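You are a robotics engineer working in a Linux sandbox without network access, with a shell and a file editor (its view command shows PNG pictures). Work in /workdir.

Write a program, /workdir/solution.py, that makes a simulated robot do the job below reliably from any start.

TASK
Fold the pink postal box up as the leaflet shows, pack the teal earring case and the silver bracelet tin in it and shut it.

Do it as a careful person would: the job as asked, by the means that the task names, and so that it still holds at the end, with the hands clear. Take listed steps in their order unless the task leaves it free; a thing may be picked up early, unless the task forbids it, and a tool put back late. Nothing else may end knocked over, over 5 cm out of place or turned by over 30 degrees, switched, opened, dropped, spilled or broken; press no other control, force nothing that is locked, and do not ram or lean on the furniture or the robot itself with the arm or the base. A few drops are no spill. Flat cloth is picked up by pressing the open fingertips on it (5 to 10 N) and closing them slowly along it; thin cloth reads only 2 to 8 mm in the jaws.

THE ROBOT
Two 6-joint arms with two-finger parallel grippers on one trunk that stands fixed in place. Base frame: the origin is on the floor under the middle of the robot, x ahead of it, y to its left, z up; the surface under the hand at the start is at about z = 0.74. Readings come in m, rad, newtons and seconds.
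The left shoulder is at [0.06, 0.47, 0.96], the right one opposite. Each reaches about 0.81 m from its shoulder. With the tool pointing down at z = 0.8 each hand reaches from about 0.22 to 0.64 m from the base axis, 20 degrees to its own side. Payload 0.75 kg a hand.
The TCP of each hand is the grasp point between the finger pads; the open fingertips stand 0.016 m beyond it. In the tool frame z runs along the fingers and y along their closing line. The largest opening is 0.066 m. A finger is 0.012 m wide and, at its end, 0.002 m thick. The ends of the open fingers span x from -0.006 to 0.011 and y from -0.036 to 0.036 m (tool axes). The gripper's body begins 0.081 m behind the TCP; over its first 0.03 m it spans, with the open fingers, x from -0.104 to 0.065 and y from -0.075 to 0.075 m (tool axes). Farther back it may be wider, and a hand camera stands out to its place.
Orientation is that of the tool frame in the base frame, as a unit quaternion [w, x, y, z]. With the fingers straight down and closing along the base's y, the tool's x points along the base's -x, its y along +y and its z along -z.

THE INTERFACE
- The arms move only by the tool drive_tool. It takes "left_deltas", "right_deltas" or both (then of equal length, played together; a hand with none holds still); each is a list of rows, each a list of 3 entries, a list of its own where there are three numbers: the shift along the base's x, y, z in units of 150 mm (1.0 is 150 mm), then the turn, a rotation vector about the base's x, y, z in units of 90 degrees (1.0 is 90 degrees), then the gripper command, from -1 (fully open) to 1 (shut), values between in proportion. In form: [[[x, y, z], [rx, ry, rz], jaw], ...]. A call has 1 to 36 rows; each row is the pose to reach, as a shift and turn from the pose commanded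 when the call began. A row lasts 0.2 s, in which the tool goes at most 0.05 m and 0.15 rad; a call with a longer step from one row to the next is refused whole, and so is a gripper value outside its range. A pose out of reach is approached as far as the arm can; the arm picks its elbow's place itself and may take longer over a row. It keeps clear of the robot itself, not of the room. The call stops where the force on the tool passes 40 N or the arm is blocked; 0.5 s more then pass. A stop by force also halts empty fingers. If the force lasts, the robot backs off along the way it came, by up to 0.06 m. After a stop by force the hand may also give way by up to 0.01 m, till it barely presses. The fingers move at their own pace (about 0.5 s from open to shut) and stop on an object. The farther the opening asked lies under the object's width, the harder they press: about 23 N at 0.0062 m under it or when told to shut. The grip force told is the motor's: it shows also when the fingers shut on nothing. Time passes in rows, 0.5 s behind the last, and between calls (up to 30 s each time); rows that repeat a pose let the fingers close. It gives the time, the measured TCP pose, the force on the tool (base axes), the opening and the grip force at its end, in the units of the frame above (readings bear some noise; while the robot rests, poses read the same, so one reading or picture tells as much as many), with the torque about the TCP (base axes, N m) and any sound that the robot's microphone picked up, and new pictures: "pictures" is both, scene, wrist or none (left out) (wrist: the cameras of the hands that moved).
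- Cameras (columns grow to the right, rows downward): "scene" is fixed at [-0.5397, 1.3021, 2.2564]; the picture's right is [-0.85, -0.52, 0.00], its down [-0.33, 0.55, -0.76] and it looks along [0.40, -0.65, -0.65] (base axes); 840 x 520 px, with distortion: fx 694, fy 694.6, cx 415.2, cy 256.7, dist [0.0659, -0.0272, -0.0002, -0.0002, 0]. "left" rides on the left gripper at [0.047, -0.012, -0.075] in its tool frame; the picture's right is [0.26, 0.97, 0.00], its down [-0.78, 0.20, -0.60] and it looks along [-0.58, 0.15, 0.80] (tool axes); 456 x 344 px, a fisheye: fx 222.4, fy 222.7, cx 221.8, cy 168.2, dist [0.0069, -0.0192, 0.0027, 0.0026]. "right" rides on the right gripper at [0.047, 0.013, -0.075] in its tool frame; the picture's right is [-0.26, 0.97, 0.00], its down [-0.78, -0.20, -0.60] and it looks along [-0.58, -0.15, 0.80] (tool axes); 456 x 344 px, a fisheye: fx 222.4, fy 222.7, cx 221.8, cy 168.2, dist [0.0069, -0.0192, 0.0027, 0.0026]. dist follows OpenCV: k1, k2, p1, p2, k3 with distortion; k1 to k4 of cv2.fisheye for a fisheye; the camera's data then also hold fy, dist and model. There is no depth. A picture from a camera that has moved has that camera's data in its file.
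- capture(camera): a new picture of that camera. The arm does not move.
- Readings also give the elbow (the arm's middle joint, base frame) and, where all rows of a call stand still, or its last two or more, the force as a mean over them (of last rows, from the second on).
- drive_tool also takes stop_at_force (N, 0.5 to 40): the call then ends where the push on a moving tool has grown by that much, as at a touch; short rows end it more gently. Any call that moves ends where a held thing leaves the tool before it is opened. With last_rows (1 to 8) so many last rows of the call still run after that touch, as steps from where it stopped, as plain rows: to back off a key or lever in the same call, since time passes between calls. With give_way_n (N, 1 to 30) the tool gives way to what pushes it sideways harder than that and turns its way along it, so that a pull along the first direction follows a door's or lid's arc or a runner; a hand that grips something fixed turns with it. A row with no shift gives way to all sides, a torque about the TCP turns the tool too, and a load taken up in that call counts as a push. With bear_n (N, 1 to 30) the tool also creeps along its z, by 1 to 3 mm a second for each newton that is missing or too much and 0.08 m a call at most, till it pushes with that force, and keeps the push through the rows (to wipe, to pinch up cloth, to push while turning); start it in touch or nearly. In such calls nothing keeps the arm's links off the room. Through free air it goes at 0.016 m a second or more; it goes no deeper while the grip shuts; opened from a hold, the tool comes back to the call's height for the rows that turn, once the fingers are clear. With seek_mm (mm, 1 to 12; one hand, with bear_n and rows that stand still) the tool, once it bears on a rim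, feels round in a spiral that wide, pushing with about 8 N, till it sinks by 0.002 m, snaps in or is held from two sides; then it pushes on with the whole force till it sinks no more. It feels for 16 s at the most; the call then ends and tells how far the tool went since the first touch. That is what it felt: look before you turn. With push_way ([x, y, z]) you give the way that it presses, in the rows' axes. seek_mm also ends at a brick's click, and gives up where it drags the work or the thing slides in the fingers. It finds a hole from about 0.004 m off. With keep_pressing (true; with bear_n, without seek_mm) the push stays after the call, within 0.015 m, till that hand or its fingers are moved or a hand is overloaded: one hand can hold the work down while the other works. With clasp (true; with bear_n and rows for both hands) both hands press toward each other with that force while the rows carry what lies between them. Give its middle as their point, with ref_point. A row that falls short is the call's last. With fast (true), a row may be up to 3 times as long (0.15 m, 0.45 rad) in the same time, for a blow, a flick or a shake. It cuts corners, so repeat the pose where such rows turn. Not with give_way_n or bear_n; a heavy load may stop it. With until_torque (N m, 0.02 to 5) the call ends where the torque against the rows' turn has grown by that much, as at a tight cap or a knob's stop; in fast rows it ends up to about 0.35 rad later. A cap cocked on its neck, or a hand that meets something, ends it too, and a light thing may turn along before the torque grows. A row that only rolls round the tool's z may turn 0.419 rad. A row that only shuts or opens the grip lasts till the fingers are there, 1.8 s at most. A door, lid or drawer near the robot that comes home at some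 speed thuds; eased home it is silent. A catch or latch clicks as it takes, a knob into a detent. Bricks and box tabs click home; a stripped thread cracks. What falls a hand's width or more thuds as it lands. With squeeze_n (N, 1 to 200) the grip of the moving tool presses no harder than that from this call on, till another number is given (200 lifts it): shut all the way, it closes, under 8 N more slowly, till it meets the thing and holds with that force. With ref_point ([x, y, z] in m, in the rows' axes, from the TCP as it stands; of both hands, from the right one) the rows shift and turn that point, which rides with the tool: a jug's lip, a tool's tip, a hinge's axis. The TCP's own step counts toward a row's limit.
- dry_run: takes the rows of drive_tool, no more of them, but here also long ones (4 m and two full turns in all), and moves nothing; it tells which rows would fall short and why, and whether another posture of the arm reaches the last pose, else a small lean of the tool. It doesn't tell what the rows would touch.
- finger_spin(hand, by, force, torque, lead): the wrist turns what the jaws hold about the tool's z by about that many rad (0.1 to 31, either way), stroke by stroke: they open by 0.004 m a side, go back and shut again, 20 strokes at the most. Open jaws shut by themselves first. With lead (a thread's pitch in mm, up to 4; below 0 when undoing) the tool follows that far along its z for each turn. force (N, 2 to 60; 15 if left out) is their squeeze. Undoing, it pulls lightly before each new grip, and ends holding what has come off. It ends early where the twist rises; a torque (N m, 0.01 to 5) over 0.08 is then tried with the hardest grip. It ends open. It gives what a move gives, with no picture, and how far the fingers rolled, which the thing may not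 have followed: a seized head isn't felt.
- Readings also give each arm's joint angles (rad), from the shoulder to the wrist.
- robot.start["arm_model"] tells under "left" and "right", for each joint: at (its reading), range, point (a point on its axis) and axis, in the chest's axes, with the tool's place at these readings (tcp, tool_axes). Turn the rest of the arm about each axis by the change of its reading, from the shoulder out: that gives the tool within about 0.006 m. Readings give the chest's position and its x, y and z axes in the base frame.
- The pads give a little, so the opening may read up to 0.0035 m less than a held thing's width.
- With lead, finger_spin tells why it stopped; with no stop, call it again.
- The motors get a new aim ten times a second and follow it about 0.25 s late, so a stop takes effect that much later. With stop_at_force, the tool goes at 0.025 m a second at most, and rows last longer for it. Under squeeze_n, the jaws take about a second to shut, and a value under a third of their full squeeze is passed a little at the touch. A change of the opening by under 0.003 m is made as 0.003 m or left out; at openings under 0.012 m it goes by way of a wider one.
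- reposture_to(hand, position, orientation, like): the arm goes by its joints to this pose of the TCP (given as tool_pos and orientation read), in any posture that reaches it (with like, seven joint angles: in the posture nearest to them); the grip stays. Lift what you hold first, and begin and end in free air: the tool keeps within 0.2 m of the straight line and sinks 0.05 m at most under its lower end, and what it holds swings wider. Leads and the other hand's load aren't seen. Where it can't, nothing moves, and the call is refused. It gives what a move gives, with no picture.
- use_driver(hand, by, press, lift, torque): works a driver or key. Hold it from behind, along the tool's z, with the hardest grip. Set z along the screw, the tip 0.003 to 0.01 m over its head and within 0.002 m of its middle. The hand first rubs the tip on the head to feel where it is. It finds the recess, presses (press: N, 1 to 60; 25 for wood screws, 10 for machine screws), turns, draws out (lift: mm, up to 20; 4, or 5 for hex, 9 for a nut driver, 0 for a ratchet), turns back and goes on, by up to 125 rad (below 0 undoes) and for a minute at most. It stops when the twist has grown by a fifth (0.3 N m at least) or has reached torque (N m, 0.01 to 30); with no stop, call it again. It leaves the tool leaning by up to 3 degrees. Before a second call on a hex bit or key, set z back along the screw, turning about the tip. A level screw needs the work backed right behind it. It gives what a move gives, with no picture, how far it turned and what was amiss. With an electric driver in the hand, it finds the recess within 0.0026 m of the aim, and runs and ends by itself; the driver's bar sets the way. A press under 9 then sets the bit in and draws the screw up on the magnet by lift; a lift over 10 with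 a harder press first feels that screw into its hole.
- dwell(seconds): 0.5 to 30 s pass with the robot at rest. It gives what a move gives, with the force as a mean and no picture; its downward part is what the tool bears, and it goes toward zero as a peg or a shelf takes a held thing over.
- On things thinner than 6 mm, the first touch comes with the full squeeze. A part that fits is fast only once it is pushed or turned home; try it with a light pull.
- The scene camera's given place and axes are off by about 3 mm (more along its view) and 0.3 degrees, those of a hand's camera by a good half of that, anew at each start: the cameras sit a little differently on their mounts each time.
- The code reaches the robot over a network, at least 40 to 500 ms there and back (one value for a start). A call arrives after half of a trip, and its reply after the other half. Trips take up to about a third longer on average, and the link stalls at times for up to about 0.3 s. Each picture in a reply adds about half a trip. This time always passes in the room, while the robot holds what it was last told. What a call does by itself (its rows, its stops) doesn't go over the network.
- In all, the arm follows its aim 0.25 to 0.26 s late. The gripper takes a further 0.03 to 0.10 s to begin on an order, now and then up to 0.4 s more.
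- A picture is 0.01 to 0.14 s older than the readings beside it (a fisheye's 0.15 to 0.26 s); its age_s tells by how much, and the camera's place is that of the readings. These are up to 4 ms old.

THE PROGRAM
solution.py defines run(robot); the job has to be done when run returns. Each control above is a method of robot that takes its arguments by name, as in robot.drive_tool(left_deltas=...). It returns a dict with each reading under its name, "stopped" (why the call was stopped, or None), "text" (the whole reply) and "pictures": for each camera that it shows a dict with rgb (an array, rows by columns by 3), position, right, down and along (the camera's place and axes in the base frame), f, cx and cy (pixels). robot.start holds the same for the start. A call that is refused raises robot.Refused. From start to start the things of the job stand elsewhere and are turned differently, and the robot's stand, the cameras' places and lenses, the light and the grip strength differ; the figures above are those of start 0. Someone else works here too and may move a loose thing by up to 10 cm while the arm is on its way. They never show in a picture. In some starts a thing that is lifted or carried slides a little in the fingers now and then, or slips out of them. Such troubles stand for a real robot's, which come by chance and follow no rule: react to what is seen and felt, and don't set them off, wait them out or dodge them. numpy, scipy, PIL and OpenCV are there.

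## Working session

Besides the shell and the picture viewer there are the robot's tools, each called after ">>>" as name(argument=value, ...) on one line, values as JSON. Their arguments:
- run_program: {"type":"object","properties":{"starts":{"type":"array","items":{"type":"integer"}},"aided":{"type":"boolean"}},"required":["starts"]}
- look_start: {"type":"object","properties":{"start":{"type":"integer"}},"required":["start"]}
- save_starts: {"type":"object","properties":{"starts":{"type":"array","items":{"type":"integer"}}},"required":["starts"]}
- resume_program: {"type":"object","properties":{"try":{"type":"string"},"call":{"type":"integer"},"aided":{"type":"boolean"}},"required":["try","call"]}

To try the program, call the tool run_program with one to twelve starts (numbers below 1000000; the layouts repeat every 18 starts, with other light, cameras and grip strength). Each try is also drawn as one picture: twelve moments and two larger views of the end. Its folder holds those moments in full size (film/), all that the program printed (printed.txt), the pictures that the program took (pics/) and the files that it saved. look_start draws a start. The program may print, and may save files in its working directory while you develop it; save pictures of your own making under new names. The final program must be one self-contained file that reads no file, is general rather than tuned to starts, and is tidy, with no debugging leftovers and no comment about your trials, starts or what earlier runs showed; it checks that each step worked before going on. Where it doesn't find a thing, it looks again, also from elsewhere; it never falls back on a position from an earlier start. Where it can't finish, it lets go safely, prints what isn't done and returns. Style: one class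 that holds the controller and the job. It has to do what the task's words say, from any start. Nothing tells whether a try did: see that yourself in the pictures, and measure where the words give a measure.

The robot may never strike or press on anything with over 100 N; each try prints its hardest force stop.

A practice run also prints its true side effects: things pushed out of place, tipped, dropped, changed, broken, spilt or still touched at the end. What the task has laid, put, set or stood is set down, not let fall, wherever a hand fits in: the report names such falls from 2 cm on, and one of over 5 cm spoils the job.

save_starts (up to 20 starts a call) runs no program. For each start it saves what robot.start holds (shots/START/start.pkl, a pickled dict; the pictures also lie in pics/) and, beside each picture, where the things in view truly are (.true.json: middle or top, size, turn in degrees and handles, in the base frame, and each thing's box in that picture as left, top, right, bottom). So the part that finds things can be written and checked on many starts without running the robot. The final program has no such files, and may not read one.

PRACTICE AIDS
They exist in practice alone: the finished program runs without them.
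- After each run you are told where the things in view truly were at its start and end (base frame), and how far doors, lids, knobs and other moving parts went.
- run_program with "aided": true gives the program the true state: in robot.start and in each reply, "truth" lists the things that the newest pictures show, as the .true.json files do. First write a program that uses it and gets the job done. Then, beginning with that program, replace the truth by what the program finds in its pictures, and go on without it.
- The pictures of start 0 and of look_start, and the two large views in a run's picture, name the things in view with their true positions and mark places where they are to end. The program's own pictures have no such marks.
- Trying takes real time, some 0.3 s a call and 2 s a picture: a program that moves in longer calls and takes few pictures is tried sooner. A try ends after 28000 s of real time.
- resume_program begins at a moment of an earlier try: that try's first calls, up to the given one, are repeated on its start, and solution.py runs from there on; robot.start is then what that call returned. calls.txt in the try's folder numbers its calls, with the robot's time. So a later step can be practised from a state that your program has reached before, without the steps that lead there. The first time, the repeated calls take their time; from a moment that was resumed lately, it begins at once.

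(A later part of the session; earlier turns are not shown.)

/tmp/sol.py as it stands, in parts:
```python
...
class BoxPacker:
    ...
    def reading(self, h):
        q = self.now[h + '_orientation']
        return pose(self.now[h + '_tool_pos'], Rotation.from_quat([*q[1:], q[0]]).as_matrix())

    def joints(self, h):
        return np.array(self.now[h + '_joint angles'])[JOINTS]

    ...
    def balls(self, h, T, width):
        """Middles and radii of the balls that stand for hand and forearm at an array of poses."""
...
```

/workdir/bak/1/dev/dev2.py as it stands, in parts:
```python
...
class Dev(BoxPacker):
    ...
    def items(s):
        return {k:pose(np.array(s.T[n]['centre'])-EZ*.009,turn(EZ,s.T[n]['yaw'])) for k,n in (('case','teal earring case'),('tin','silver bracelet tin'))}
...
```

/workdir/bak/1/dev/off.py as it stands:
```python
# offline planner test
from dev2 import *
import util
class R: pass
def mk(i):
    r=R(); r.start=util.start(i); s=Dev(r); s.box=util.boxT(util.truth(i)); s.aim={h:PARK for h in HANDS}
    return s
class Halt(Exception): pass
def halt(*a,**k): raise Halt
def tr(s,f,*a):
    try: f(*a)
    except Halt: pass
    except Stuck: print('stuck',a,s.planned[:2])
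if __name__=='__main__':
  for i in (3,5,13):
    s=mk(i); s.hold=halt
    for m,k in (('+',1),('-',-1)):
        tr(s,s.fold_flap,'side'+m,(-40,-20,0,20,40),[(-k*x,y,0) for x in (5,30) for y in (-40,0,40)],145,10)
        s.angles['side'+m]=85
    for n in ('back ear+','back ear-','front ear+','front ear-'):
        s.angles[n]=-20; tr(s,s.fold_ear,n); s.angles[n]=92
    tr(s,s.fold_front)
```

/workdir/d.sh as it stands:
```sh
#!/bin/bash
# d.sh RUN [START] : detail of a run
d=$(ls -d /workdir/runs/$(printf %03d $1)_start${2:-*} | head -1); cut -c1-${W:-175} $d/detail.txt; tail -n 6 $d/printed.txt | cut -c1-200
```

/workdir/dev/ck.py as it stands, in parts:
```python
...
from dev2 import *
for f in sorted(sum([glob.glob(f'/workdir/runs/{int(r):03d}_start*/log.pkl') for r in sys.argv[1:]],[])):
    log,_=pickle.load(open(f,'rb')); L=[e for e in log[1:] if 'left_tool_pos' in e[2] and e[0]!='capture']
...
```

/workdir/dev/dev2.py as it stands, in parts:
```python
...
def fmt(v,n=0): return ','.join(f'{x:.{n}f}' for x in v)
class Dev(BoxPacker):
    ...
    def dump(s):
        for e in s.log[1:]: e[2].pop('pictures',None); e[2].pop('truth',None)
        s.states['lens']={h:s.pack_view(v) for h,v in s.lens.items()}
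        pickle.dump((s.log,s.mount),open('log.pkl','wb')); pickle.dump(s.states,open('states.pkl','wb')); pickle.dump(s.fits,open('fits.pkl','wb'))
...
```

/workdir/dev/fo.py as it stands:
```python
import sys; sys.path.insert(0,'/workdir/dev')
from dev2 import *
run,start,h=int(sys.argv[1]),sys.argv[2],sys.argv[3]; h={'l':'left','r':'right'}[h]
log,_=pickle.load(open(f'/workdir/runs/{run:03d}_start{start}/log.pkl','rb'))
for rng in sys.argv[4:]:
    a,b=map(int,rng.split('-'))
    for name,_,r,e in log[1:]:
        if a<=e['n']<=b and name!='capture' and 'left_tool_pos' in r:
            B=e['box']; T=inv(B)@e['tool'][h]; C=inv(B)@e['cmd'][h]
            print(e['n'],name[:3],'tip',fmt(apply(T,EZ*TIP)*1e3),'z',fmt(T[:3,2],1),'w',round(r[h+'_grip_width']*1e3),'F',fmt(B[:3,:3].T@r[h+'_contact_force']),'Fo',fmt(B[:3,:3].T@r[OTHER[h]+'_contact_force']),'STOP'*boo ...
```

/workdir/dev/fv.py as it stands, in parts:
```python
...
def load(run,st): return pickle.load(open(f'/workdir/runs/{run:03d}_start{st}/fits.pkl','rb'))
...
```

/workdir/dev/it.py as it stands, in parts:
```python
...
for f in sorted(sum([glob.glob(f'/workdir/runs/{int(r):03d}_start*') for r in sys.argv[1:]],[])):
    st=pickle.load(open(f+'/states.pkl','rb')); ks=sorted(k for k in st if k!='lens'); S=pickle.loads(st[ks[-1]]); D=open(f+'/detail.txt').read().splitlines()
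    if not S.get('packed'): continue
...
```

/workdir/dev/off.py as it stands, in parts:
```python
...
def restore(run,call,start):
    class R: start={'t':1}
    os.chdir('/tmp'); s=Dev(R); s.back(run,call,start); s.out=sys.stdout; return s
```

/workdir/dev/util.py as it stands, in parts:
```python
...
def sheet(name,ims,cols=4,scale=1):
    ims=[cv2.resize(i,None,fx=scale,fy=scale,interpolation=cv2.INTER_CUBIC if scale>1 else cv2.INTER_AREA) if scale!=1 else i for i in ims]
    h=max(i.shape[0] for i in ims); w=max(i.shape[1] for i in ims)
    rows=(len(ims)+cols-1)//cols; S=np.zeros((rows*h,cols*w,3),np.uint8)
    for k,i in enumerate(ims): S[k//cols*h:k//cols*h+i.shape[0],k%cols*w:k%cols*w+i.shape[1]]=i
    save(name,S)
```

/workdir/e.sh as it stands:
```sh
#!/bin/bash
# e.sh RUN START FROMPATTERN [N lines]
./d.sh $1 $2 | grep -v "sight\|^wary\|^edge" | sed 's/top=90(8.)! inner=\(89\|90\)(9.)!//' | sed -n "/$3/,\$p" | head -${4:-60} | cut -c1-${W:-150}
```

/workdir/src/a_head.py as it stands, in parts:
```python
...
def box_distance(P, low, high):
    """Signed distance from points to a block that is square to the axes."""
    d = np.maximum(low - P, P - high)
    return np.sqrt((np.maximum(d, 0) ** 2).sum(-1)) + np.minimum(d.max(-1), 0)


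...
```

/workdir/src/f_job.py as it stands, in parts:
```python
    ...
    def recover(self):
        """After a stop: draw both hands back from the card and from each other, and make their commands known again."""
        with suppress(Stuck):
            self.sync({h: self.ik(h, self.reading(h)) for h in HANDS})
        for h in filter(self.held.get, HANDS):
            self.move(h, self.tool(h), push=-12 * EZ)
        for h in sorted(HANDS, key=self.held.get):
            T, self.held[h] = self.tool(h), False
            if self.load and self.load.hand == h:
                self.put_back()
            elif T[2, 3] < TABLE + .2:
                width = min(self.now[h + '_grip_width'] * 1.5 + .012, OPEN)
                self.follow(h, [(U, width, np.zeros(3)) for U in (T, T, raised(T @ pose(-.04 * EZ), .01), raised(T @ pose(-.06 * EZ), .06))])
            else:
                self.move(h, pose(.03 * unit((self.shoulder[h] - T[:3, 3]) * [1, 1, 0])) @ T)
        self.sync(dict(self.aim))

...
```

```bash
cd /workdir; grep -h "would meet\|other arm\|short by" runs/0[6-9]*/detail.txt | sed 's/.*>> [0-9]* //' | cut -c1-170 | sed 's/[0-9.]\+/N/g' | sort | uniq -c | sort -rn | head; grep -l "would meet\|other arm" runs/0[7-9]*/detail.txt; cat dev/off.py
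```

```text
      9 right hand out of reach, approached as far as the arm can: row N (row N: joint N at its end (N is at the shoulder); short by N m and N rad)
      5 left hand out of reach, approached as far as the arm can: row N (row N: joint N at its end (N is at the shoulder); short by N m and N rad)
      3 right hand out of reach, approached as far as the arm can: row N (row N: the arm would meet the robot's body; short by N m and N rad)
      3 right hand out of reach, approached as far as the arm can: row N (row N: the arm would meet the other arm; short by N m and N rad)
      3 left hand out of reach, approached as far as the arm can: row N (row N: the arm would meet the robot's body; short by N m and N rad)
      3 (N, N) [N, -N, N] ['right hand out of reach, approached as far as the arm can: row N (row N: the arm is stretched; short by N m and N rad)']
      2 left hand out of reach, approached as far as the arm can: row N (row N: the arm would meet the other arm; short by N m and N rad)
      1 right hand out of reach, approached as far as the arm can: row N (row N: the arm can't take that pose from this posture; short by N m and N ra
runs/079_start10/detail.txt
runs/081_start10/detail.txt
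runs/085_start24/detail.txt
runs/085_start31/detail.txt
runs/087_start24/detail.txt
runs/087_start31/detail.txt
runs/089_start24/detail.txt
runs/093_start100/detail.txt
from dev2 import *
def restore(run,call,start):
    class R: start={'t':1}
    os.chdir('/tmp'); s=Dev(R); s.back(run,call,start); s.out=sys.stdout; return s
```

```bash
cd /workdir; W=230 ./e.sh 93 100 "== shut" 200 | grep "^lack" | head -42 | cut -d' ' -f2- | tr '\n' '|'; echo; python3 dev/fo.py 93 100 l 517-534; python3 dev/fo.py 93 100 r 558-571
```

```text
#490 l1,-0,1 r1,-1,-2|#491 l-1,1,-1 r-2,3,-2|#492 l-1,0,2 r2,-3,-0|#493 l-0,1,-0 r1,-4,3|#494 l-0,1,-0 r0,-5,3|#495 l0,1,1 r3,-9,-1|#496 l1,1,-0 r6,-12,-6|#497 l1,1,-0 r6,-12,-6|#505 l-1,2,2|#506 l1,-2,0|#507 l-0,-2,-1|#508 r-3,-5,7 l1,2,2|#509 r2,-3,3 l0,-1,-0|#510 r2,-2,1 l0,-0,-1|#511 r1,-3,1 l0,-1,-1|#512 r1,-5,-0 l-0,-0,0|#513 r2,-5,-4 l-1,0,1|#517 r-2,3,2|#525 l1,1,2|#526 l1,-2,0|#527 l-4,1,-1|#528 r2,-12,3 l1,0,-1|#529 r3,-12,4 l-3,3,-1|#530 r5,-14,2 l-2,0,-0|#531 r7,-13,-3 l-0,-1,-1|#560 l1,2,-0 r0,1,-1|#561 l1,1,0 r1,2,-3|#562 l-0,2,3 r1,6,-17|#563 l-0,2,-0 r1,7,-18|#564 l-0,2,-0 r1,3,-18|#565 l-0,1,0 r2,3,-18|#566 l1,1,0 r2,3,-19|#567 l-1,0,1 r2,2,-19|#577 r3,1,-16|#585 r1,4,-15|#594 r2,2,-15|#612 l0,1,0 r0,2,-2|#613 l1,11,0 r3,0,-8|#614 l1,10,2 r2,9,-23|#615 l1,2,1 r2,3,-15|#616 l-1,1,-0 r1,1,-15|#617 l0,2,-0 r1,3,-16|
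517 dri tip -113,-12,129 z 0.5,0.3,-0.8 w 66 F -3,3,-0 Fo 1,1,1 
518 dri tip -21,-12,182 z -0.2,0.3,-0.9 w 66 F 0,1,0 Fo 1,1,2 
520 dri tip -17,-119,305 z 0.7,0.4,-0.6 w 0 F -1,3,3 Fo -0,1,0 
521 dri tip 1,-70,144 z 0.7,0.4,-0.6 w 0 F 1,-0,-1 Fo -0,-0,1 
522 dri tip 2,-75,112 z 0.7,0.4,-0.6 w 0 F 2,-4,1 Fo 1,1,1 
523 dri tip 0,-73,112 z 0.7,0.4,-0.6 w 0 F 1,-0,-0 Fo 0,2,0 
524 dri tip 1,-73,114 z 0.7,0.4,-0.6 w 0 F -0,-1,3 Fo -0,1,2 
525 dri tip -0,-73,104 z 0.7,0.4,-0.6 w 0 F -0,1,-5 Fo -1,1,2 
526 dri tip -0,-58,93 z 0.7,0.4,-0.6 w 0 F -1,2,-4 Fo 0,1,1 
527 dri tip 4,-44,88 z 0.7,0.4,-0.6 w 0 F 0,-2,-3 Fo 1,3,1 
528 dri tip -0,-43,88 z 0.7,0.4,-0.6 w 0 F 1,-4,-1 Fo -1,4,0 
529 dri tip 4,-48,79 z 0.7,0.4,-0.6 w 0 F -1,-8,4 Fo -9,5,1 
530 dri tip 3,-47,73 z 0.7,0.4,-0.6 w 0 F -1,-7,3 Fo -3,7,-0 
531 dri tip 1,-47,75 z 0.7,0.4,-0.6 w 0 F 1,-6,2 Fo -11,5,2 
532 dri tip -1,-83,90 z 0.7,0.4,-0.6 w 0 F -2,7,-3 Fo -8,2,1 
533 rep tip -2,-83,90 z 0.7,0.4,-0.6 w 0 F 0,1,-2 Fo -7,2,-0 
534 rep tip -2,-83,90 z 0.7,0.4,-0.6 w 0 F 1,1,-4 Fo 9,2,-1 
558 dri tip -21,185,167 z 0.3,-0.8,-0.5 w 20 F 2,3,-1 Fo -3,0,-1 
559 dri tip -1,107,117 z 0.3,-0.8,-0.5 w 20 F 2,6,3 Fo -1,1,-1 
560 dri tip 0,88,100 z 0.3,-0.8,-0.5 w 30 F -1,-1,0 Fo 2,0,-0 
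561 dri tip -1,66,89 z 0.3,-0.8,-0.5 w 44 F -1,2,1 Fo 1,-2,1 
562 dri tip -1,41,93 z 0.3,-0.8,-0.4 w 54 F -1,1,11 Fo -0,-2,0 
563 dri tip -1,44,96 z 0.3,-0.9,-0.3 w 58 F -0,2,16 Fo -1,-3,-2 
564 dri tip -1,45,94 z 0.3,-0.8,-0.5 w 58 F -1,1,15 Fo 4,-1,-1 
565 dri tip -1,42,92 z 0.3,-0.8,-0.6 w 58 F 1,3,17 Fo 1,-3,0 
566 dri tip -2,40,90 z 0.3,-0.7,-0.6 w 58 F 2,6,18 Fo 0,-2,-2 
567 dri tip -2,41,90 z 0.3,-0.7,-0.6 w 58 F -1,2,16 Fo 0,-2,-3 
568 dri tip -1,41,90 z 0.3,-0.7,-0.6 w 58 F -0,1,17 Fo 7,2,2 
569 dri tip -1,40,90 z 0.3,-0.7,-0.6 w 58 F -0,1,17 Fo 1,-0,-5 
570 dri tip -1,40,89 z 0.3,-0.7,-0.6 w 58 F 0,0,16 Fo 0,0,-2 
```

```bash
cd /workdir; grep -A3 "^lack #513" runs/093_start100/detail.txt | cut -c1-120; cd dev; python3 fv.py 93,100,501 93,100,516 93,100,623 93,100,653 93,100,665 93,100,701
```

```text
lack #513 r2,-5,-4 l-1,0,1
  inspect #516  sh 0.78 n 103 err -3,-6,0,1.2 top=90(82)! inner=90(97)! back=90(89) lid=87(72)! flap=74(100)! eB+=85(90)
lack #517 r-2,3,2
  inspect #519  sh 0.88 n 64 err -3,-8,0,0.8 top=90(82)! inner=90(97)! back=89(90) lid=57(56) flap=65(64) eB+=85(90)! eB
```

View /workdir/pics/viz.png

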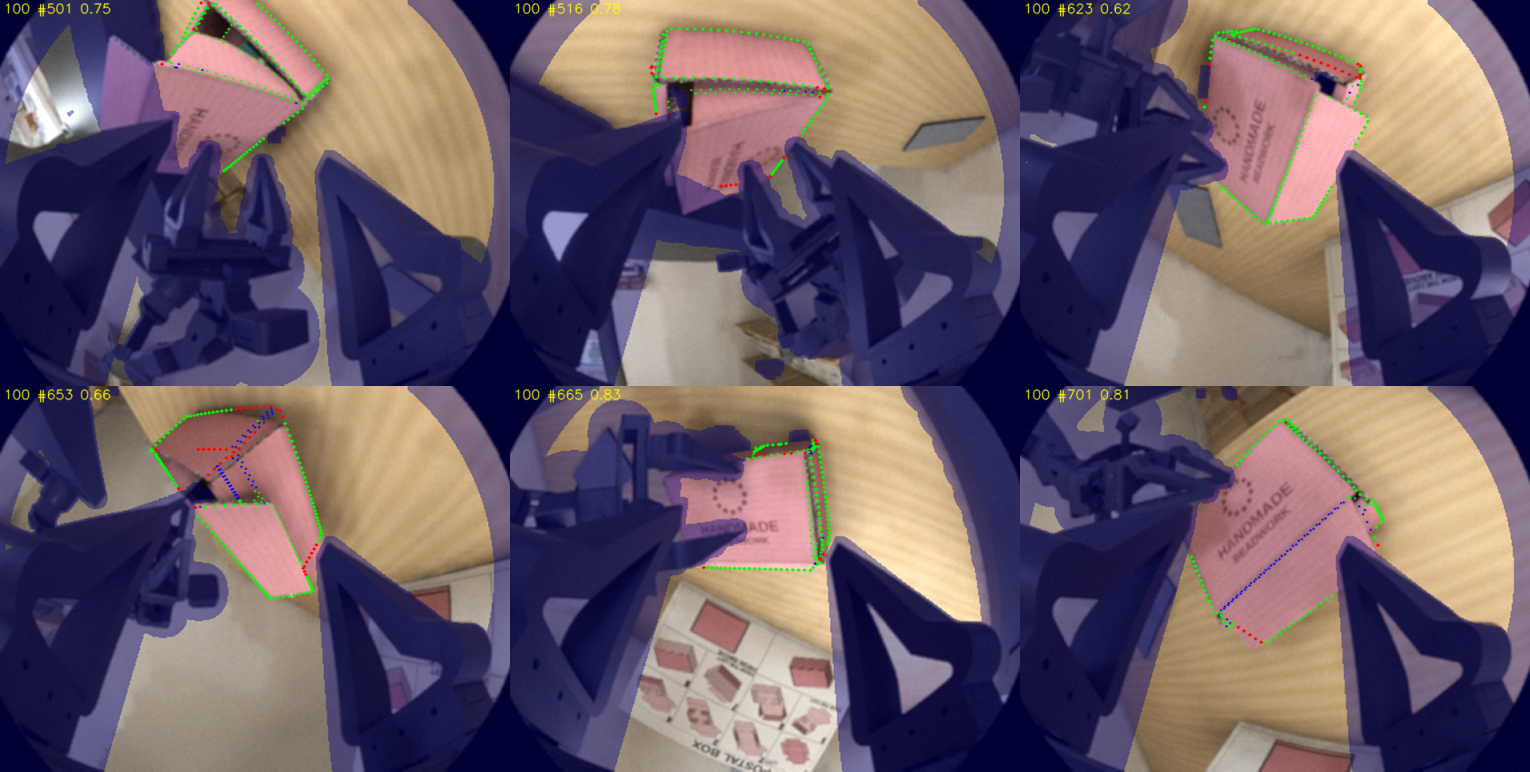

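```bash
cd /workdir; ls runs/092_start122/pics | grep png | tail -32 | tr '\n' ' '; cat > dev/sh.py <<'E'
import sys,cv2,numpy as np,util
ims=[]
for f in sys.argv[2:]:
    im=cv2.imread(f)[...,::-1].copy(); im=cv2.resize(im,(456,344)); cv2.putText(im,f.split('/')[-1][:-4],(4,16),0,.55,(255,255,0),1,cv2.LINE_AA); ims.append(im)
util.sheet('viz',ims,cols=int(sys.argv[1]),scale=.8)
E
cd dev; python3 sh.py 4 $(ls ../runs/092_start122/pics/*.png | tail -28 | head -16)
```

```text
525_right.png 527_right.png 535_right.png 550_left.png 551_right.png 553_left.png 555_right.png 560_right.png 577_left.png 578_right.png 580_left.png 581_left.png 588_left.png 596_left.png 599_left.png 600_right.png 603_left.png 604_right.png 607_left.png 608_right.png 618_left.png 619_right.png 622_left.png 623_right.png 627_left.png 628_right.png 637_left.png 638_right.png 641_left.png 642_right.png 645_left.png 646_right.png 
```

View /workdir/pics/viz.png

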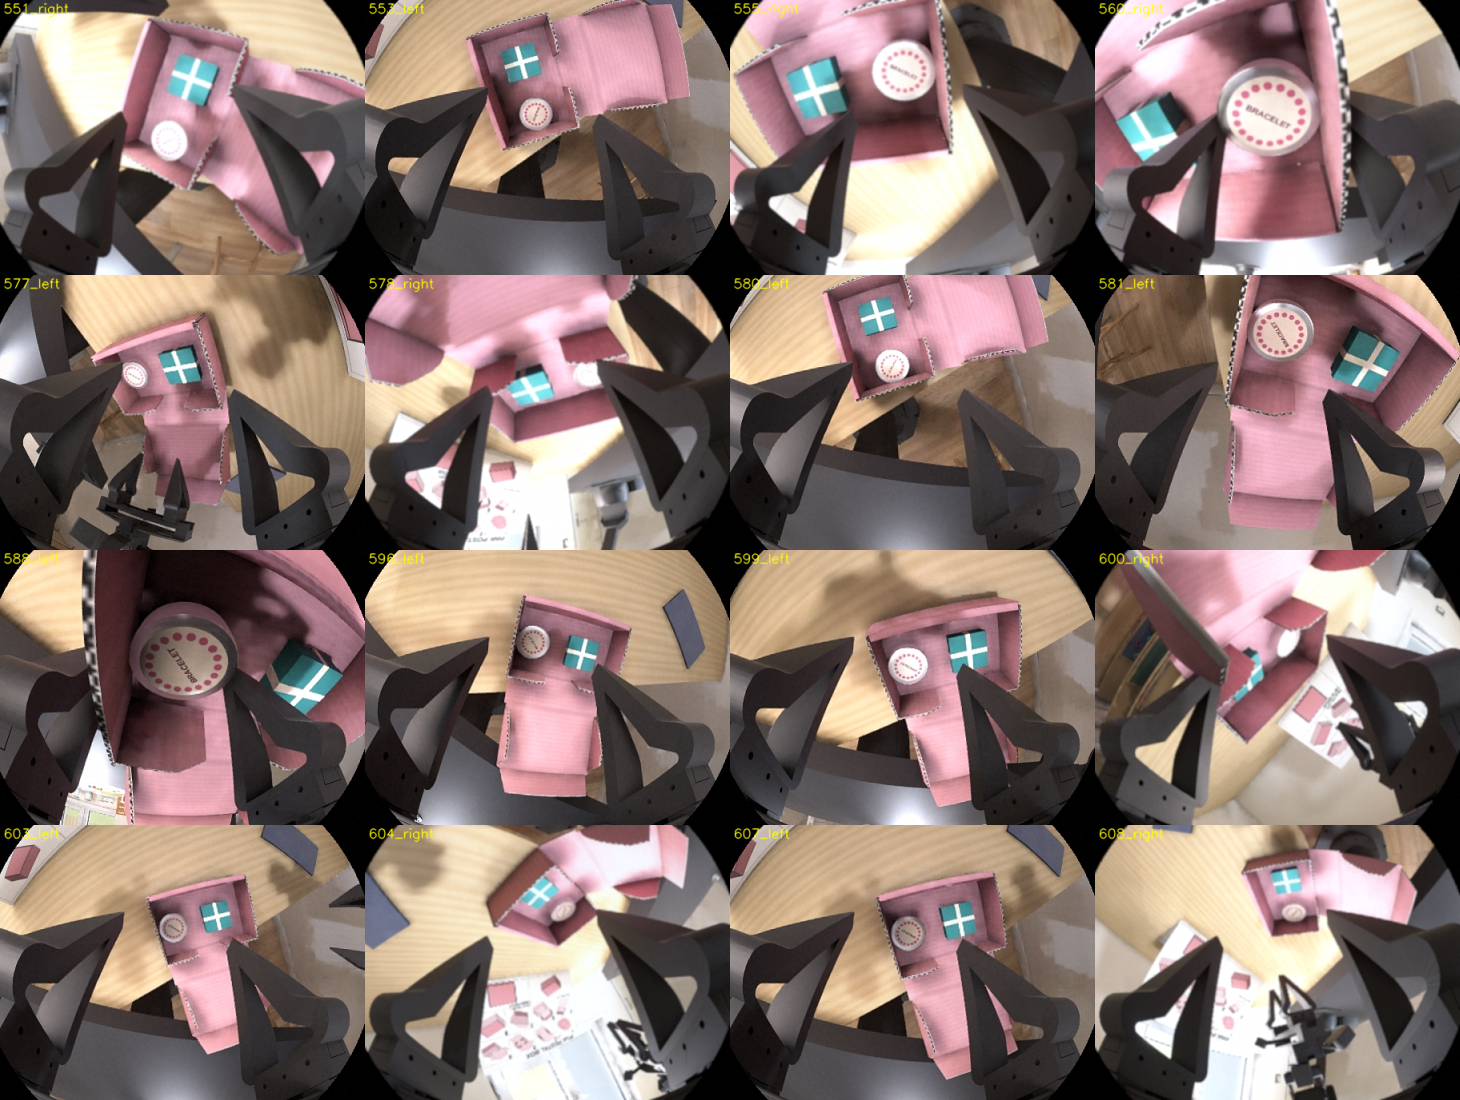

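```bash
cd /workdir; ls runs/092_start122/pics | grep png | tail -42 | head -12 | tr '\n' ' '; cat runs/092_start122/pics/535_right.json | head -c 600; echo; sed -n 478,512p runs/092_start122/calls.txt | tr '\n' '|'; cd dev;  python3 sh.py 4 $(ls ../runs/092_start122/pics/*.png | tail -36 | head -8)
```

```text
480_left.png 485_right.png 496_left.png 497_right.png 499_right.png 502_right.png 510_right.png 519_left.png 522_left.png 523_right.png 525_right.png 527_right.png {"position": [0.2919, 0.0042, 0.935], "right": [-0.1651, 0.979, 0.1195], "down": [0.5798, -0.0016, 0.8148], "along": [0.7978, 0.2039, -0.5674], "f": 222.4, "cx": 221.8, "cy": 168.2, "fy": 222.7, "dist": [0.0069, -0.0192, 0.0027, 0.0026], "model": "fisheye", "age_s": 0.182}
478 1404.8 s drive_tool|479 1405.9 s drive_tool|480 1407.7 s drive_tool|481 1409.3 s drive_tool|482 1415.1 s drive_tool|483 1417.6 s drive_tool|484 1419.0 s drive_tool|485 1420.1 s drive_tool|486 1422.8 s drive_tool|487 1425.0 s drive_tool|488 1425.8 s reposture_to|489 1426.5 s reposture_to|490 1427.9 s drive_tool|491 1429.9 s drive_tool|492 1430.7 s reposture_to|493 1431.5 s reposture_to|494 1437.8 s drive_tool|495 1445.3 s drive_tool|496 1445.4 s capture|497 1445.5 s capture|498 1451.5 s drive_tool|499 1453.7 s drive_tool|500 1460.4 s drive_tool|501 1465.4 s drive_tool|502 1467.2 s drive_tool|503 1469.0 s drive_tool|504 1470.8 s drive_tool|505 1472.3 s drive_tool|506 1476.1 s drive_tool|507 1477.2 s reposture_to|508 1477.9 s reposture_to|509 1479.3 s drive_tool|510 1480.7 s drive_tool|511 1484.5 s drive_tool|512 1486.0 s drive_tool|
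```

View /workdir/pics/viz.png

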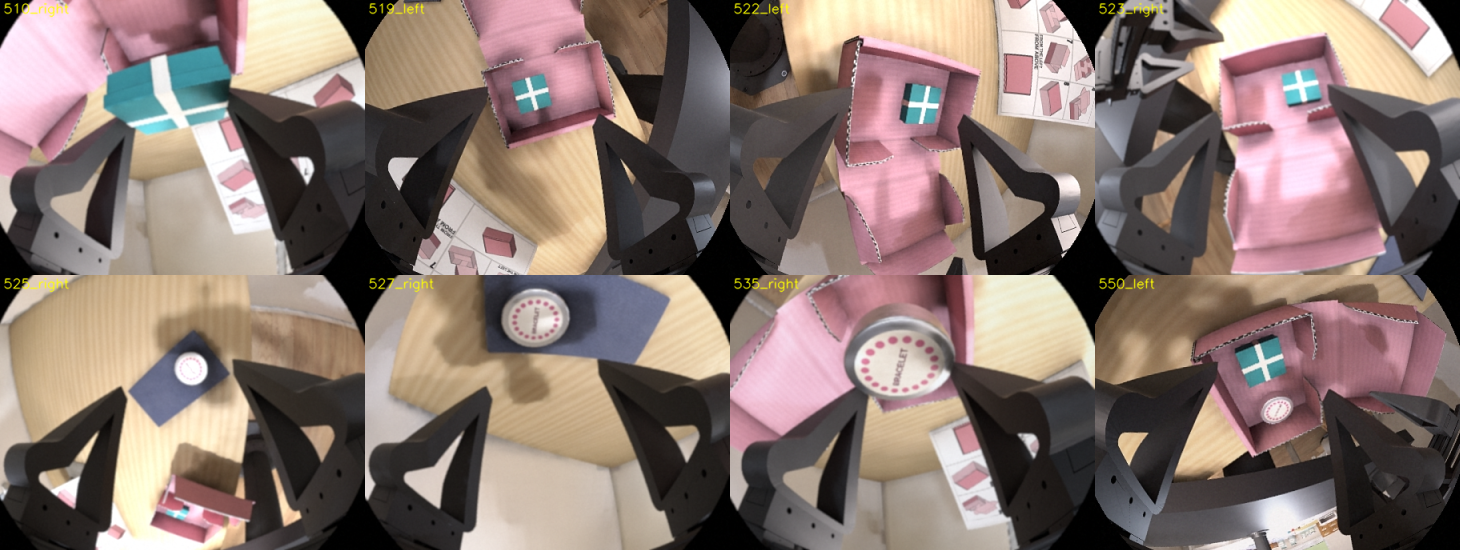

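```bash
cd /workdir/dev; cat > fs.py <<'E'
from off import *
import re
for f in sorted(glob.glob('/workdir/runs/0[7-9]*/detail.txt')):
    L=[l for l in open(f) if 'would meet' in l]
    if not L: continue
    d=os.path.dirname(f); log,_=pickle.load(open(d+'/log.pkl','rb')); st=pickle.load(open(d+'/states.pkl','rb'))
    run,start=int(d.split('/')[-1][:3]),d.split('start')[-1]
    try: s=restore(run,[k for k in st if k!='lens'][0],start)
    except Exception as e: print(d,e); continue
    for l in L:
        n=int(re.search(r'>> (\d+)',l)[1]); h=l.split()[2]
        r=[e for e in log[1:] if e[3]['n']==n][0]; s.now=r[2]; T=s.reading(h); w=s.now[h+'_grip_width']
        P,rad=s.balls(h,T,w)
        dp=box_distance(P,*PLATFORM)-rad; da=box_distance(np.abs(P)-s.shoulder['left'],*ARM_FOOT)-rad
        Q,rb=s.balls(OTHER[h],s.reading(OTHER[h]),s.now[OTHER[h]+'_grip_width']); D=np.linalg.norm(P[:,None]-Q,axis=2)-rad[:,None]-rb
        print(run,start,n,h,l[l.index('meet')+5:].strip()[:45],'plat',dp.argmin(),round(dp.min()*1e3),fmt(P[dp.argmin()],3),'foot',da.argmin(),round(da.min()*1e3),'other',np.unravel_index(D.argmin(),D.shape)[0],np.unravel_index(D.argmin(),D.shape)[1],round(D.min()*1e3),'q',fmt(s.joints(h),2))
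E
python3 fs.py
```

```text
79 10 284 right the robot's body; short by 0.003 m and 0.0 ra plat 27 30 0.212,0.093,0.875 foot 29 173 other 23 28 36 q 1.26,0.94,0.98,-0.16,0.67,-0.55
81 10 299 right the robot's body; short by 0.003 m and 0.0 ra plat 22 28 0.218,0.088,0.866 foot 18 179 other 28 28 42 q 1.27,1.00,0.87,0.14,0.71,-1.86
85 24 249 right the other arm; short by 0.004 m and 0.0 rad) plat 28 50 0.234,0.076,0.881 foot 36 240 other 29 34 15 q 1.23,0.87,1.05,-0.33,0.99,1.60
85 31 646 left the other arm; short by 0.004 m and 0.017 rad plat 28 208 0.372,-0.060,0.960 foot 36 253 other 12 28 1 q 0.90,1.09,0.46,0.35,1.24,1.08
87 24 11 left the robot's body; short by 0.007 m and 0.157  plat 0 49 0.164,0.398,0.888 foot 13 -45 other 29 27 652 q 0.37,-0.40,2.57,0.22,1.42,-1.26
87 31 181 right the other arm; short by 0.018 m and 0.0 rad) plat 0 61 0.224,0.023,0.883 foot 36 240 other 29 35 6 q 1.21,0.71,1.04,0.02,1.50,0.56
87 31 182 left the other arm; short by 0.005 m and 0.017 rad plat 28 184 0.385,0.058,0.837 foot 36 219 other 35 29 5 q 0.84,0.94,1.09,0.01,0.97,0.71
87 31 649 right the robot's body; short by 0.003 m and 0.052  plat 18 45 0.198,-0.449,0.899 foot 28 -8 other 0 9 456 q -0.25,-0.06,2.73,1.00,1.31,-0.43
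89 24 108 right the other arm; short by 0.024 m and 0.0 rad) plat 0 57 0.225,0.024,0.877 foot 36 248 other 29 35 4 q 1.23,0.78,0.94,-0.03,1.61,0.71
93 100 532 left the robot's body; short by 0.004 m and 0.0 ra plat 22 3 0.197,0.341,0.853 foot 34 13 other 9 0 75 q 0.40,0.17,2.74,1.83,0.90,-0.48
```

```bash
cd /workdir; ls runs/092_start100/pics | grep png | tail -8 | tr '\n' ' '; tail -n 36 runs/092_start100/calls.txt | sed 's/ s drive_tool/d/; s/ s reposture_to/R/; s/ s capture/c/' | tr '\n' '|'; for f in $(ls runs/092_start100/pics/*.json | tail -4); do echo; echo -n "$f "; head -c 160 $f; done; ls runs/092_start100/film | tail -2
```

```text
248_right.png 250_right.png 254_left.png 268_left.png 269_right.png 271_right.png 275_left.png 284_left.png 232 782.5d|233 783.9d|234 785.2d|235 787.3d|236 789.3d|237 793.2d|238 795.9d|239 796.1c|240 798.8d|241 804.3d|242 812.0d|243 820.4d|244 822.4d|245 823.3R|246 824.2R|247 826.8d|248 827.8R|249 828.8R|250 830.5d|251 831.5R|252 832.5R|253 834.0d|254 835.5d|255 836.4R|256 837.3R|257 845.4d|258 853.0d|259 861.3d|260 862.8d|261 864.6d|262 865.5R|263 866.5R|264 868.0d|265 869.8d|266 870.8d|267 878.1d|
runs/092_start100/pics/269_right.json {"position": [0.2305, 0.0249, 0.9843], "right": [-0.3145, 0.9222, 0.225], "down": [0.6425, 0.0323, 0.7657], "along": [0.6988, 0.3854, -0.6026], "f": 222.4, "cx"
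runs/092_start100/pics/271_right.json {"position": [0.363, 0.026, 0.8948], "right": [-0.9166, -0.3458, -0.2007], "down": [-0.357, 0.4814, 0.8006], "along": [-0.1802, 0.8054, -0.5646], "f": 222.4, "c
runs/092_start100/pics/275_left.json {"position": [0.3273, 0.2699, 0.9244], "right": [-0.3903, 0.9085, -0.1495], "down": [0.8594, 0.4178, 0.2949], "along": [0.3304, -0.0133, -0.9438], "f": 222.4, "
runs/092_start100/pics/284_left.json {"position": [0.3276, 0.2886, 0.8833], "right": [-0.3897, 0.9085, -0.1509], "down": [0.8596, 0.4176, 0.2942], "along": [0.3304, -0.015, -0.9437], "f": 222.4, "c10_746s.png
11_878s.png
```

View /workdir/runs/092_start100/film/11_878s.png

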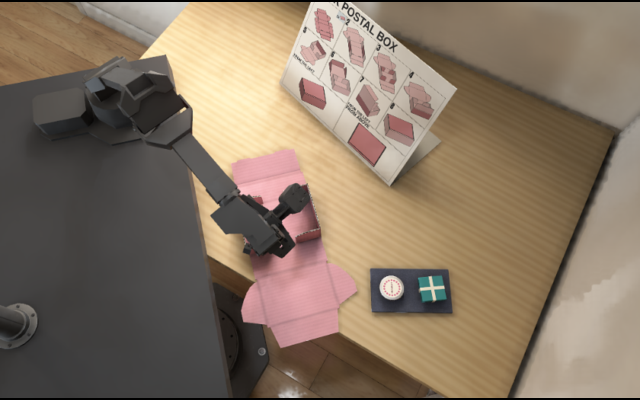

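```bash
cd /workdir; cat > solution.py <<'E'
import sys; sys.path.insert(0,'/workdir/dev')
from dev2 import *
def run(robot):
    pickle.dump({k:v for k,v in robot.start.items() if k!='pictures'},open('st.pkl','wb'))
    for k,v in robot.start.items():
        if 'joint' in k or 'tool_pos' in k or 'width' in k or k in('stopped',): print(k,v)
E
```

```text
(no output)
```

>>> resume_program(try="092_start100", call=244, aided=true)

```text
start 100: the program ran to its end; ended at 822 s after 0 calls; force stops 1, the hardest at 40 N; side effects: none; picture: runs/094_start100/film.png
truly, at the start (base frame, m): pink postal box middle [0.374, 0.208, 0.741], turned -169.0 degrees; teal earring case middle [0.648, -0.132, 0.757], turned 81.0 degrees; pink postal box inside top [0.374, 0.207, 0.743], turned -169.0 degrees; silver bracelet tin middle [0.562, -0.108, 0.757], turned 75.0 degrees; pink postal box front wall middle [0.356, 0.297, 0.741], turned to -0.0 degrees (shut 90.0, open 0.0); pink postal box left side middle [0.487, 0.231, 0.741], turned to -0.0 degrees (shut 90.0, open 0.0); pink postal box left front ear middle [0.47, 0.317, 0.741], turned to -0.0 degrees (shut 90.0, open 0.0); pink postal box wall top middle [0.35, 0.329, 0.741], turned to -0.0 degrees (shut 90.0, open 0.0); pink postal box back wall middle [0.392, 0.119, 0.741], turned to -0.0 degrees (shut 90.0, open 0.0); pink postal box inner wall middle [0.343, 0.36, 0.741], turned to -0.0 degrees (shut 90.0, open 0.0); pink postal box left back ear middle [0.504, 0.145, 0.741], turned to 0.0 degrees (shut 90.0, open 0.0); leaflet middle [0.628, 0.37, 0.873], turned -62.0 degrees; pink postal box right side middle [0.26, 0.185, 0.741], turned to -0.0 degrees (shut 90.0, open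 0.0); pink postal box right front ear middle [0.243, 0.271, 0.741], turned to -0.0 degrees (shut 90.0, open 0.0); pink postal box right back ear middle [0.278, 0.1, 0.741], turned to 0.0 degrees (shut 90.0, open 0.0); pink postal box lid middle [0.408, 0.035, 0.741], turned to -0.0 degrees (shut 90.0, open 0.0)
truly, at the end (base frame, m): pink postal box middle [0.355, 0.115, 0.742], turned -180.0 degrees; teal earring case middle [0.648, -0.132, 0.757], turned 81.0 degrees; pink postal box inside top [0.355, 0.113, 0.743], turned -180.0 degrees; silver bracelet tin middle [0.562, -0.108, 0.757], turned 75.0 degrees; pink postal box left front ear middle [0.411, 0.174, 0.769], turned to 88.7 degrees (shut 90.0, open 0.0); pink postal box left side middle [0.44, 0.115, 0.771], turned to 91.9 degrees (shut 90.0, open 0.0); pink postal box right front ear middle [0.297, 0.173, 0.771], turned to 88.6 degrees (shut 90.0, open 0.0); pink postal box left back ear middle [0.411, 0.057, 0.77], turned to 89.3 degrees (shut 90.0, open 0.0); pink postal box front wall middle [0.354, 0.206, 0.742], turned to 0.0 degrees (shut 90.0, open 0.0); pink postal box right side middle [0.268, 0.114, 0.771], turned to 88.8 degrees (shut 90.0, open 0.0); pink postal box right back ear middle [0.298, 0.057, 0.771], turned to 91.0 degrees (shut 90.0, open 0.0); pink postal box wall top middle [0.354, 0.238, 0.742], turned to 5.8 degrees (shut 90.0, open 0.0); pink postal box inner wall middle [0.354, 0.268, 0.753], turned to 17.3 degrees (shut 90.0, open 0.0); pink postal box back wall middle [0.355, 0.024, 0.742], turned to -0.0 degrees (shut 90.0, open 0.0); pink postal box lid middle [0.356, -0.061, 0.742], turned to 0.0 degrees (shut 90.0, open 0.0); pink postal box left lid wing middle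 [0.459, -0.064, 0.742], turned to 0.3 degrees (shut 90.0, open 0.0)
truly, parts that move: pink postal box front wall turns from 90 (shut) to 0 (open) degrees: -0 at the start, -0.1 to 0.4 on the way, 0 at the end; pink postal box left side turns from 90 (shut) to 0 (open) degrees: -0 at the start, -0 to 159.1 on the way, 91.9 at the end; pink postal box left front ear turns from 90 (shut) to 0 (open) degrees: -0 at the start, -71.9 to 152.5 on the way, 88.7 at the end; pink postal box wall top turns from 90 (shut) to 0 (open) degrees: -0 at the start, -0 to 23 on the way, 5.8 at the end; pink postal box back wall turns from 90 (shut) to 0 (open) degrees: -0 at the start, -0.4 to 0.2 on the way, -0 at the end; pink postal box inner wall turns from 90 (shut) to 0 (open) degrees: -0 at the start, -0 to 44.7 on the way, 17.3 at the end; pink postal box left back ear turns from 90 (shut) to 0 (open) degrees: 0 at the start, -71.9 to 152.8 on the way, 89.3 at the end; pink postal box right side turns from 90 (shut) to 0 (open) degrees: -0 at the start, -0 to 154.3 on the way, 88.8 at the end
stopped stopped in row 7 (right hand): the force on the tool passed its limit at 40 N (the readings are from after the stop) (hand on the other arm); the commanded pose is now the measured one
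left_tool_pos [0.3643, 0.1536, 0.8711]
left_grip_width 0.0659
left_joint angles [0.988, 0.627, 0.0, 1.379, -0.415, 1.504, -1.915]
right_tool_pos [0.3267, -0.0167, 1.0578]
right_grip_width 0.0621
right_joint angles [1.314, 0.307, 0.0, 1.417, -0.901, 1.157, -2.506]
right joints allow a turn about the tool's z of [5.411, -0.524]
```

```bash
cd /workdir/dev; cat > /tmp/t.py <<'E'
import sys; sys.path.insert(0,'/workdir/dev')
from off import *
st=pickle.load(open('/workdir/runs/093_start100/states.pkl','rb')); print([k for k in st])
s=restore(93,[k for k in st if k!='lens'][7],100)
s.now=pickle.load(open('/workdir/runs/094_start100/st.pkl','rb'))
for nm,f in(('read',s.reading),('true',s.tool)):
    (P,r),(Q,rb)=[s.balls(h,f(h),s.now[h+'_grip_width']) for h in HANDS]
    D=np.linalg.norm(P[:,None]-Q,axis=2)-r[:,None]-rb
    for k in np.argsort(D.ravel())[:4]:
        i,j=np.unravel_index(k,D.shape); print(nm,'left',i,fmt(P[i],3),'right',j,fmt(Q[j],3),round(D[i,j]*1e3))
print(s.now['left_elbow'],s.now['right_elbow'],s.reading('left'),s.reading('right'))
E
python3 /tmp/t.py
```

```text
[25, 50, 84, 116, 137, 188, 210, 228, 278, 314, 356, 400, 429, 462, 484, 542, 604, 633, 677, 740, 'lens']
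read left 33 0.333,0.056,1.043 right 11 0.308,0.012,1.045 1
read left 33 0.333,0.056,1.043 right 9 0.318,0.009,1.036 2
read left 33 0.333,0.056,1.043 right 13 0.294,0.016,1.055 5
read left 33 0.333,0.056,1.043 right 10 0.305,0.005,1.040 9
true left 33 0.323,0.049,1.039 right 11 0.307,0.014,1.042 -10
true left 33 0.323,0.049,1.039 right 9 0.316,0.011,1.032 -9
true left 33 0.323,0.049,1.039 right 13 0.292,0.018,1.052 -7
true left 33 0.323,0.049,1.039 right 10 0.304,0.007,1.037 -3
[0.1829, 0.283, 1.1679] [0.097, -0.3271, 1.2279] [[ 0.972  0.172  0.159  0.364]
 [ 0.074 -0.869  0.49   0.154]
 [ 0.222 -0.464 -0.857  0.871]
 [ 0.     0.     0.     1.   ]] [[ 0.323  0.548  0.772  0.327]
 [ 0.773 -0.623  0.119 -0.017]
 [ 0.546  0.558 -0.625  1.058]
 [ 0.     0.     0.     1.   ]]
```

```bash
cd /workdir; grep -h "route" runs/0{89,90,91,93}_*/detail.txt | awk '{print $4}' | sort -n | tr '\n' ' '; echo; for f in runs/0{89,90,91,93}_*/detail.txt; do grep -B1 -A1 -E "route.*cost ([3-9]|[1-9][0-9]+)\." $f | cut -c1-60 | tr '\n' '|'; echo; done | grep . | cut -c1-260 | head -20; grep -h -B6 "passed its limit" runs/0{89,90,91,93}_*/detail.txt | grep -c "stroke"; for f in $(grep -l "passed its limit" runs/0{89,90,91,93}_*/detail.txt); do echo $f $(grep -E "^==|passed its limit" $f | grep -B1 "passed its limit" | cut -c1-50 | tr '\n' ' '); done
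```

```text
1.6 1.7 2.1 3.2 5.2 5.5 10.0 10.0 10.0 10.6 
  look #296 r sh 0.94 n 90 err -6,-2,-0,-0.4 |  route #330 cost 10.0|  inspect #333  sh 0.88 n 513 err -3,0,0,-0.3 front=88(90) t|
  sight l 0.84 138|  route #8 cost 3.2|  sight l 0.93 164|--|  look #207 l sh 0.69 n 36 err 2,-4,-0,0.1 top=8(15)! inner=|  route #211 cost 10.0|  inspect #214  sh 0.87 n 252 err 4,-5,0,0.1 top=8(15)! inne|--|slide #214 left 0.0 by -0.04,-0.00,12|  route #214 
  stroke 20,10,30,1 hold -19,140 z 0.1,0.4,-0.9|  route #362 cost 5.5|  look #364 l sh 0.87 n 119 err 2,5,0,-0.7 |
  sight l 0.86 145|  route #10 cost 10.6|  sight l 0.92 120|
  look #105 l sh 0.78 n 42 err 4,-2,2,0.5 |  route #115 cost 5.2|  inspect #119  sh 0.83 n 364 err 6,-1,0,0.7 eB+=89(90) s-=8|
5
runs/089_start28/detail.txt == locking the inner wall #214 t=677 real=394 >> 231 stopped in row 6 (right hand): the force
runs/089_start30/detail.txt == raising a side #45 t=173 real=89 >> 72 stopped in row 6 (right hand): the force -- == locking the inner wall #220 t=726 real=436 >> 248 stopped in row 3 (left hand): the force
runs/090_start27/detail.txt == locking the inner wall #237 t=758 real=473 >> 241 stopped in row 7 (right hand): the force
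runs/090_start33/detail.txt == shutting the lid #456 t=1359 real=855 >> 491 stopped in row 10 (left hand): the force == shutting the lid #501 t=1458 real=918 >> 503 stopped in row 16 (left hand): the force == shutting the lid #513 t=1487 real=931 >> 516 stopped in row 17 (left hand): the force
runs/091_start38/detail.txt == locking the inner wall #225 t=757 real=470 >> 259 stopped in row 4 (left hand): the force
runs/093_start100/detail.txt == shutting the lid #677 t=2044 real=990 >> 716 stopped in row 13 (left hand): the force
```

```bash
cd /workdir; python3 dev/fo.py 91 38 l 239-259;  ./e.sh 93 122 "== lock" 50 | cut -c1-120
```

```text
239 dri tip 22,-195,78 z -0.3,0.6,-0.8 w 0 F 0,-1,-1 Fo 2,-1,20 
240 dri tip 20,-196,10 z -0.3,0.6,-0.8 w 0 F 0,1,1 Fo 1,-1,20 
241 dri tip 22,-193,9 z -0.3,0.6,-0.8 w 0 F -1,-0,-2 Fo 1,-2,19 
242 dri tip 21,-193,13 z -0.3,0.6,-0.8 w 0 F -5,-1,-2 Fo 1,-1,20 
243 dri tip 21,-180,13 z -0.3,0.6,-0.8 w 0 F -8,-5,-5 Fo 2,-0,20 
244 dri tip 21,-174,25 z -0.4,0.6,-0.7 w 0 F -9,-5,-4 Fo 2,-0,20 
245 dri tip 21,-161,44 z -0.3,0.6,-0.7 w 0 F -4,-3,-5 Fo 1,-2,20 
246 dri tip 21,-151,61 z -0.3,0.6,-0.7 w 6 F -10,-3,-5 Fo 1,0,20 
247 dri tip 22,-143,71 z -0.3,0.6,-0.7 w 18 F -11,-5,-6 Fo 1,0,19 
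248 dri tip 22,-129,80 z -0.3,0.6,-0.7 w 31 F -10,-4,-5 Fo 1,-0,20 
249 dri tip 20,-113,86 z -0.3,0.6,-0.7 w 44 F -10,-3,-4 Fo 2,-1,20 
250 dri tip 21,-93,86 z -0.4,0.7,-0.7 w 54 F -9,-3,-4 Fo 0,-1,20 
251 dri tip 20,-70,86 z -0.3,0.7,-0.7 w 54 F -6,-2,-3 Fo 1,-1,20 
252 dri tip 18,-65,81 z -0.4,0.6,-0.7 w 55 F 1,-4,7 Fo 1,-1,19 
253 dri tip 11,-69,83 z -0.4,0.5,-0.8 w 54 F 5,-8,4 Fo 1,1,20 
254 dri tip 10,-65,83 z -0.4,0.5,-0.8 w 40 F 2,-4,14 Fo 1,1,19 
255 dri tip 12,-67,78 z -0.4,0.6,-0.7 w 26 F 1,-2,10 Fo 1,-1,20 
256 dri tip 10,-74,72 z -0.4,0.5,-0.7 w 27 F 5,-6,19 Fo 1,-1,20 
257 dri tip 8,-76,71 z -0.4,0.5,-0.8 w 28 F 12,-7,26 Fo 1,-1,19 
258 dri tip -0,-76,64 z -0.4,0.3,-0.9 w 28 F 7,-7,15 Fo 1,1,20 
259 dri tip -3,-77,66 z -0.4,0.2,-0.9 w 28 F -7,0,2 Fo -1,1,3 STOP
== locking the inner wall #221 t=692 real=369
slide #221 left 0.0 by 0.02,-0.03,12
  look #223 l sh 0.89 n 140 err -1,-2,1,-0.3 
  inspect #232  sh 0.80 n 521 err -1,-0,0,-0.1 
plan right 2.5 at 0.41,-0.06,326
  stroke 30,0,20,-1 hold 23,30 z 0.4,-0.7,-0.6
  look #233 l sh 0.91 n 121 err 1,0,0,-0.1 
  look #238 r sh 0.70 n 137 err 2,1,-1,-0.1 
  stroke 0 hold -61,-48 z 0.4,0.1,-0.9
  look #263 l sh 0.88 n 61 err -2,1,1,-0.1 
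  inspect #288  sh 0.86 n 443 err 1,-2,0,-0.2 front=53(52) top=55(39)! inner=55(71)!
== locking the inner wall #288 t=831 real=449
plan right 1.4 at 0.42,-0.04,326
  stroke 15,0,30,-1 hold 0,34 z 0.1,-0.6,-0.8
  look #290 l sh 0.86 n 158 err -2,-0,0,-0.1 
  look #293 r sh 0.77 n 99 err 1,-2,-0,-0.2 
  stroke 0 hold -65,-57 z 0.2,0.0,-1.0
  look #312 l sh 0.83 n 105 err -2,-2,-0,-0.4 
  inspect #357  sh 0.89 n 449 err 1,-3,0,-0.1 front=53(52) top=55(39)! inner=55(70)! eB+=84(87)
== locking the inner wall #357 t=966 real=509
plan right 2.6 at 0.43,-0.03,326
  stroke 30,0,20,-1 hold 20,34 z 0.3,-0.6,-0.7
  look #358 l sh 0.95 n 195 err -2,-2,-0,-0.3 
  look #363 r sh 0.85 n 80 err 1,-3,-0,-0.1 
   >> 373 stopped in row 2 (right hand): the held thing left the tool; the commanded pose is now the measured one
  stroke 0 hold -68,-60 z 0.1,-0.1,-1.0
  look #384 l sh 0.85 n 87 err -1,-2,-0,-0.5 
   >> 394 heard: click, click
  inspect #402  sh 0.81 n 416 err -2,-1,0,-0.7 
== raising a wing #402 t=1066 real=552
slide #402 right 0.0 by -0.04,0.03,-48
  look #404 r sh 0.84 n 113 err -0,-2,-1,-0.1 
  inspect #413  sh 0.92 n 517 err 1,-1,0,0.1 top=90(78)! inner=90(101)!
plan left 1.0 at 0.38,0.01,279
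  stroke -20,17,15,-1 hold 49,140 z -0.5,0.2,-0.8
  look #414 r sh 0.96 n 99 err 2,-1,-0,0.3 
  look #419 l sh 0.82 n 253 err -1,-2,-1,-0.1 
  look #426 l sh 0.90 n 127 err -2,-2,-1,-0.1 w-=26(28)
reached #429 158 0 -1,2,1
reached #430 166 8 6,-4,1
  inspect #436  sh 0.87 n 533 err 0,-1,0,-0.1 top=90(78)! inner=90(101)! w-=96(95)
== raising a wing #436 t=1152 real=595
slide #436 left 0.0 by -0.04,0.03,-48
  look #438 l sh 0.97 n 115 err 2,-3,1,0.2 
  inspect #447  sh 0.80 n 502 err 1,-0,0,-0.0 top=90(77)! inner=90(102)!
plan right 0.6 at 0.34,0.04,230
  stroke 20,10,30,-1 hold -50,141 z -0.1,0.4,-0.9
  look #449 l sh 0.74 n 54 err 1,-2,-0,-0.4 
  look #452 r sh 0.72 n 53 err 1,-1,0,-0.2 
  look #460 r sh 0.64 n 18 err -2,-0,-0,-0.8 w+=23(30)!
```

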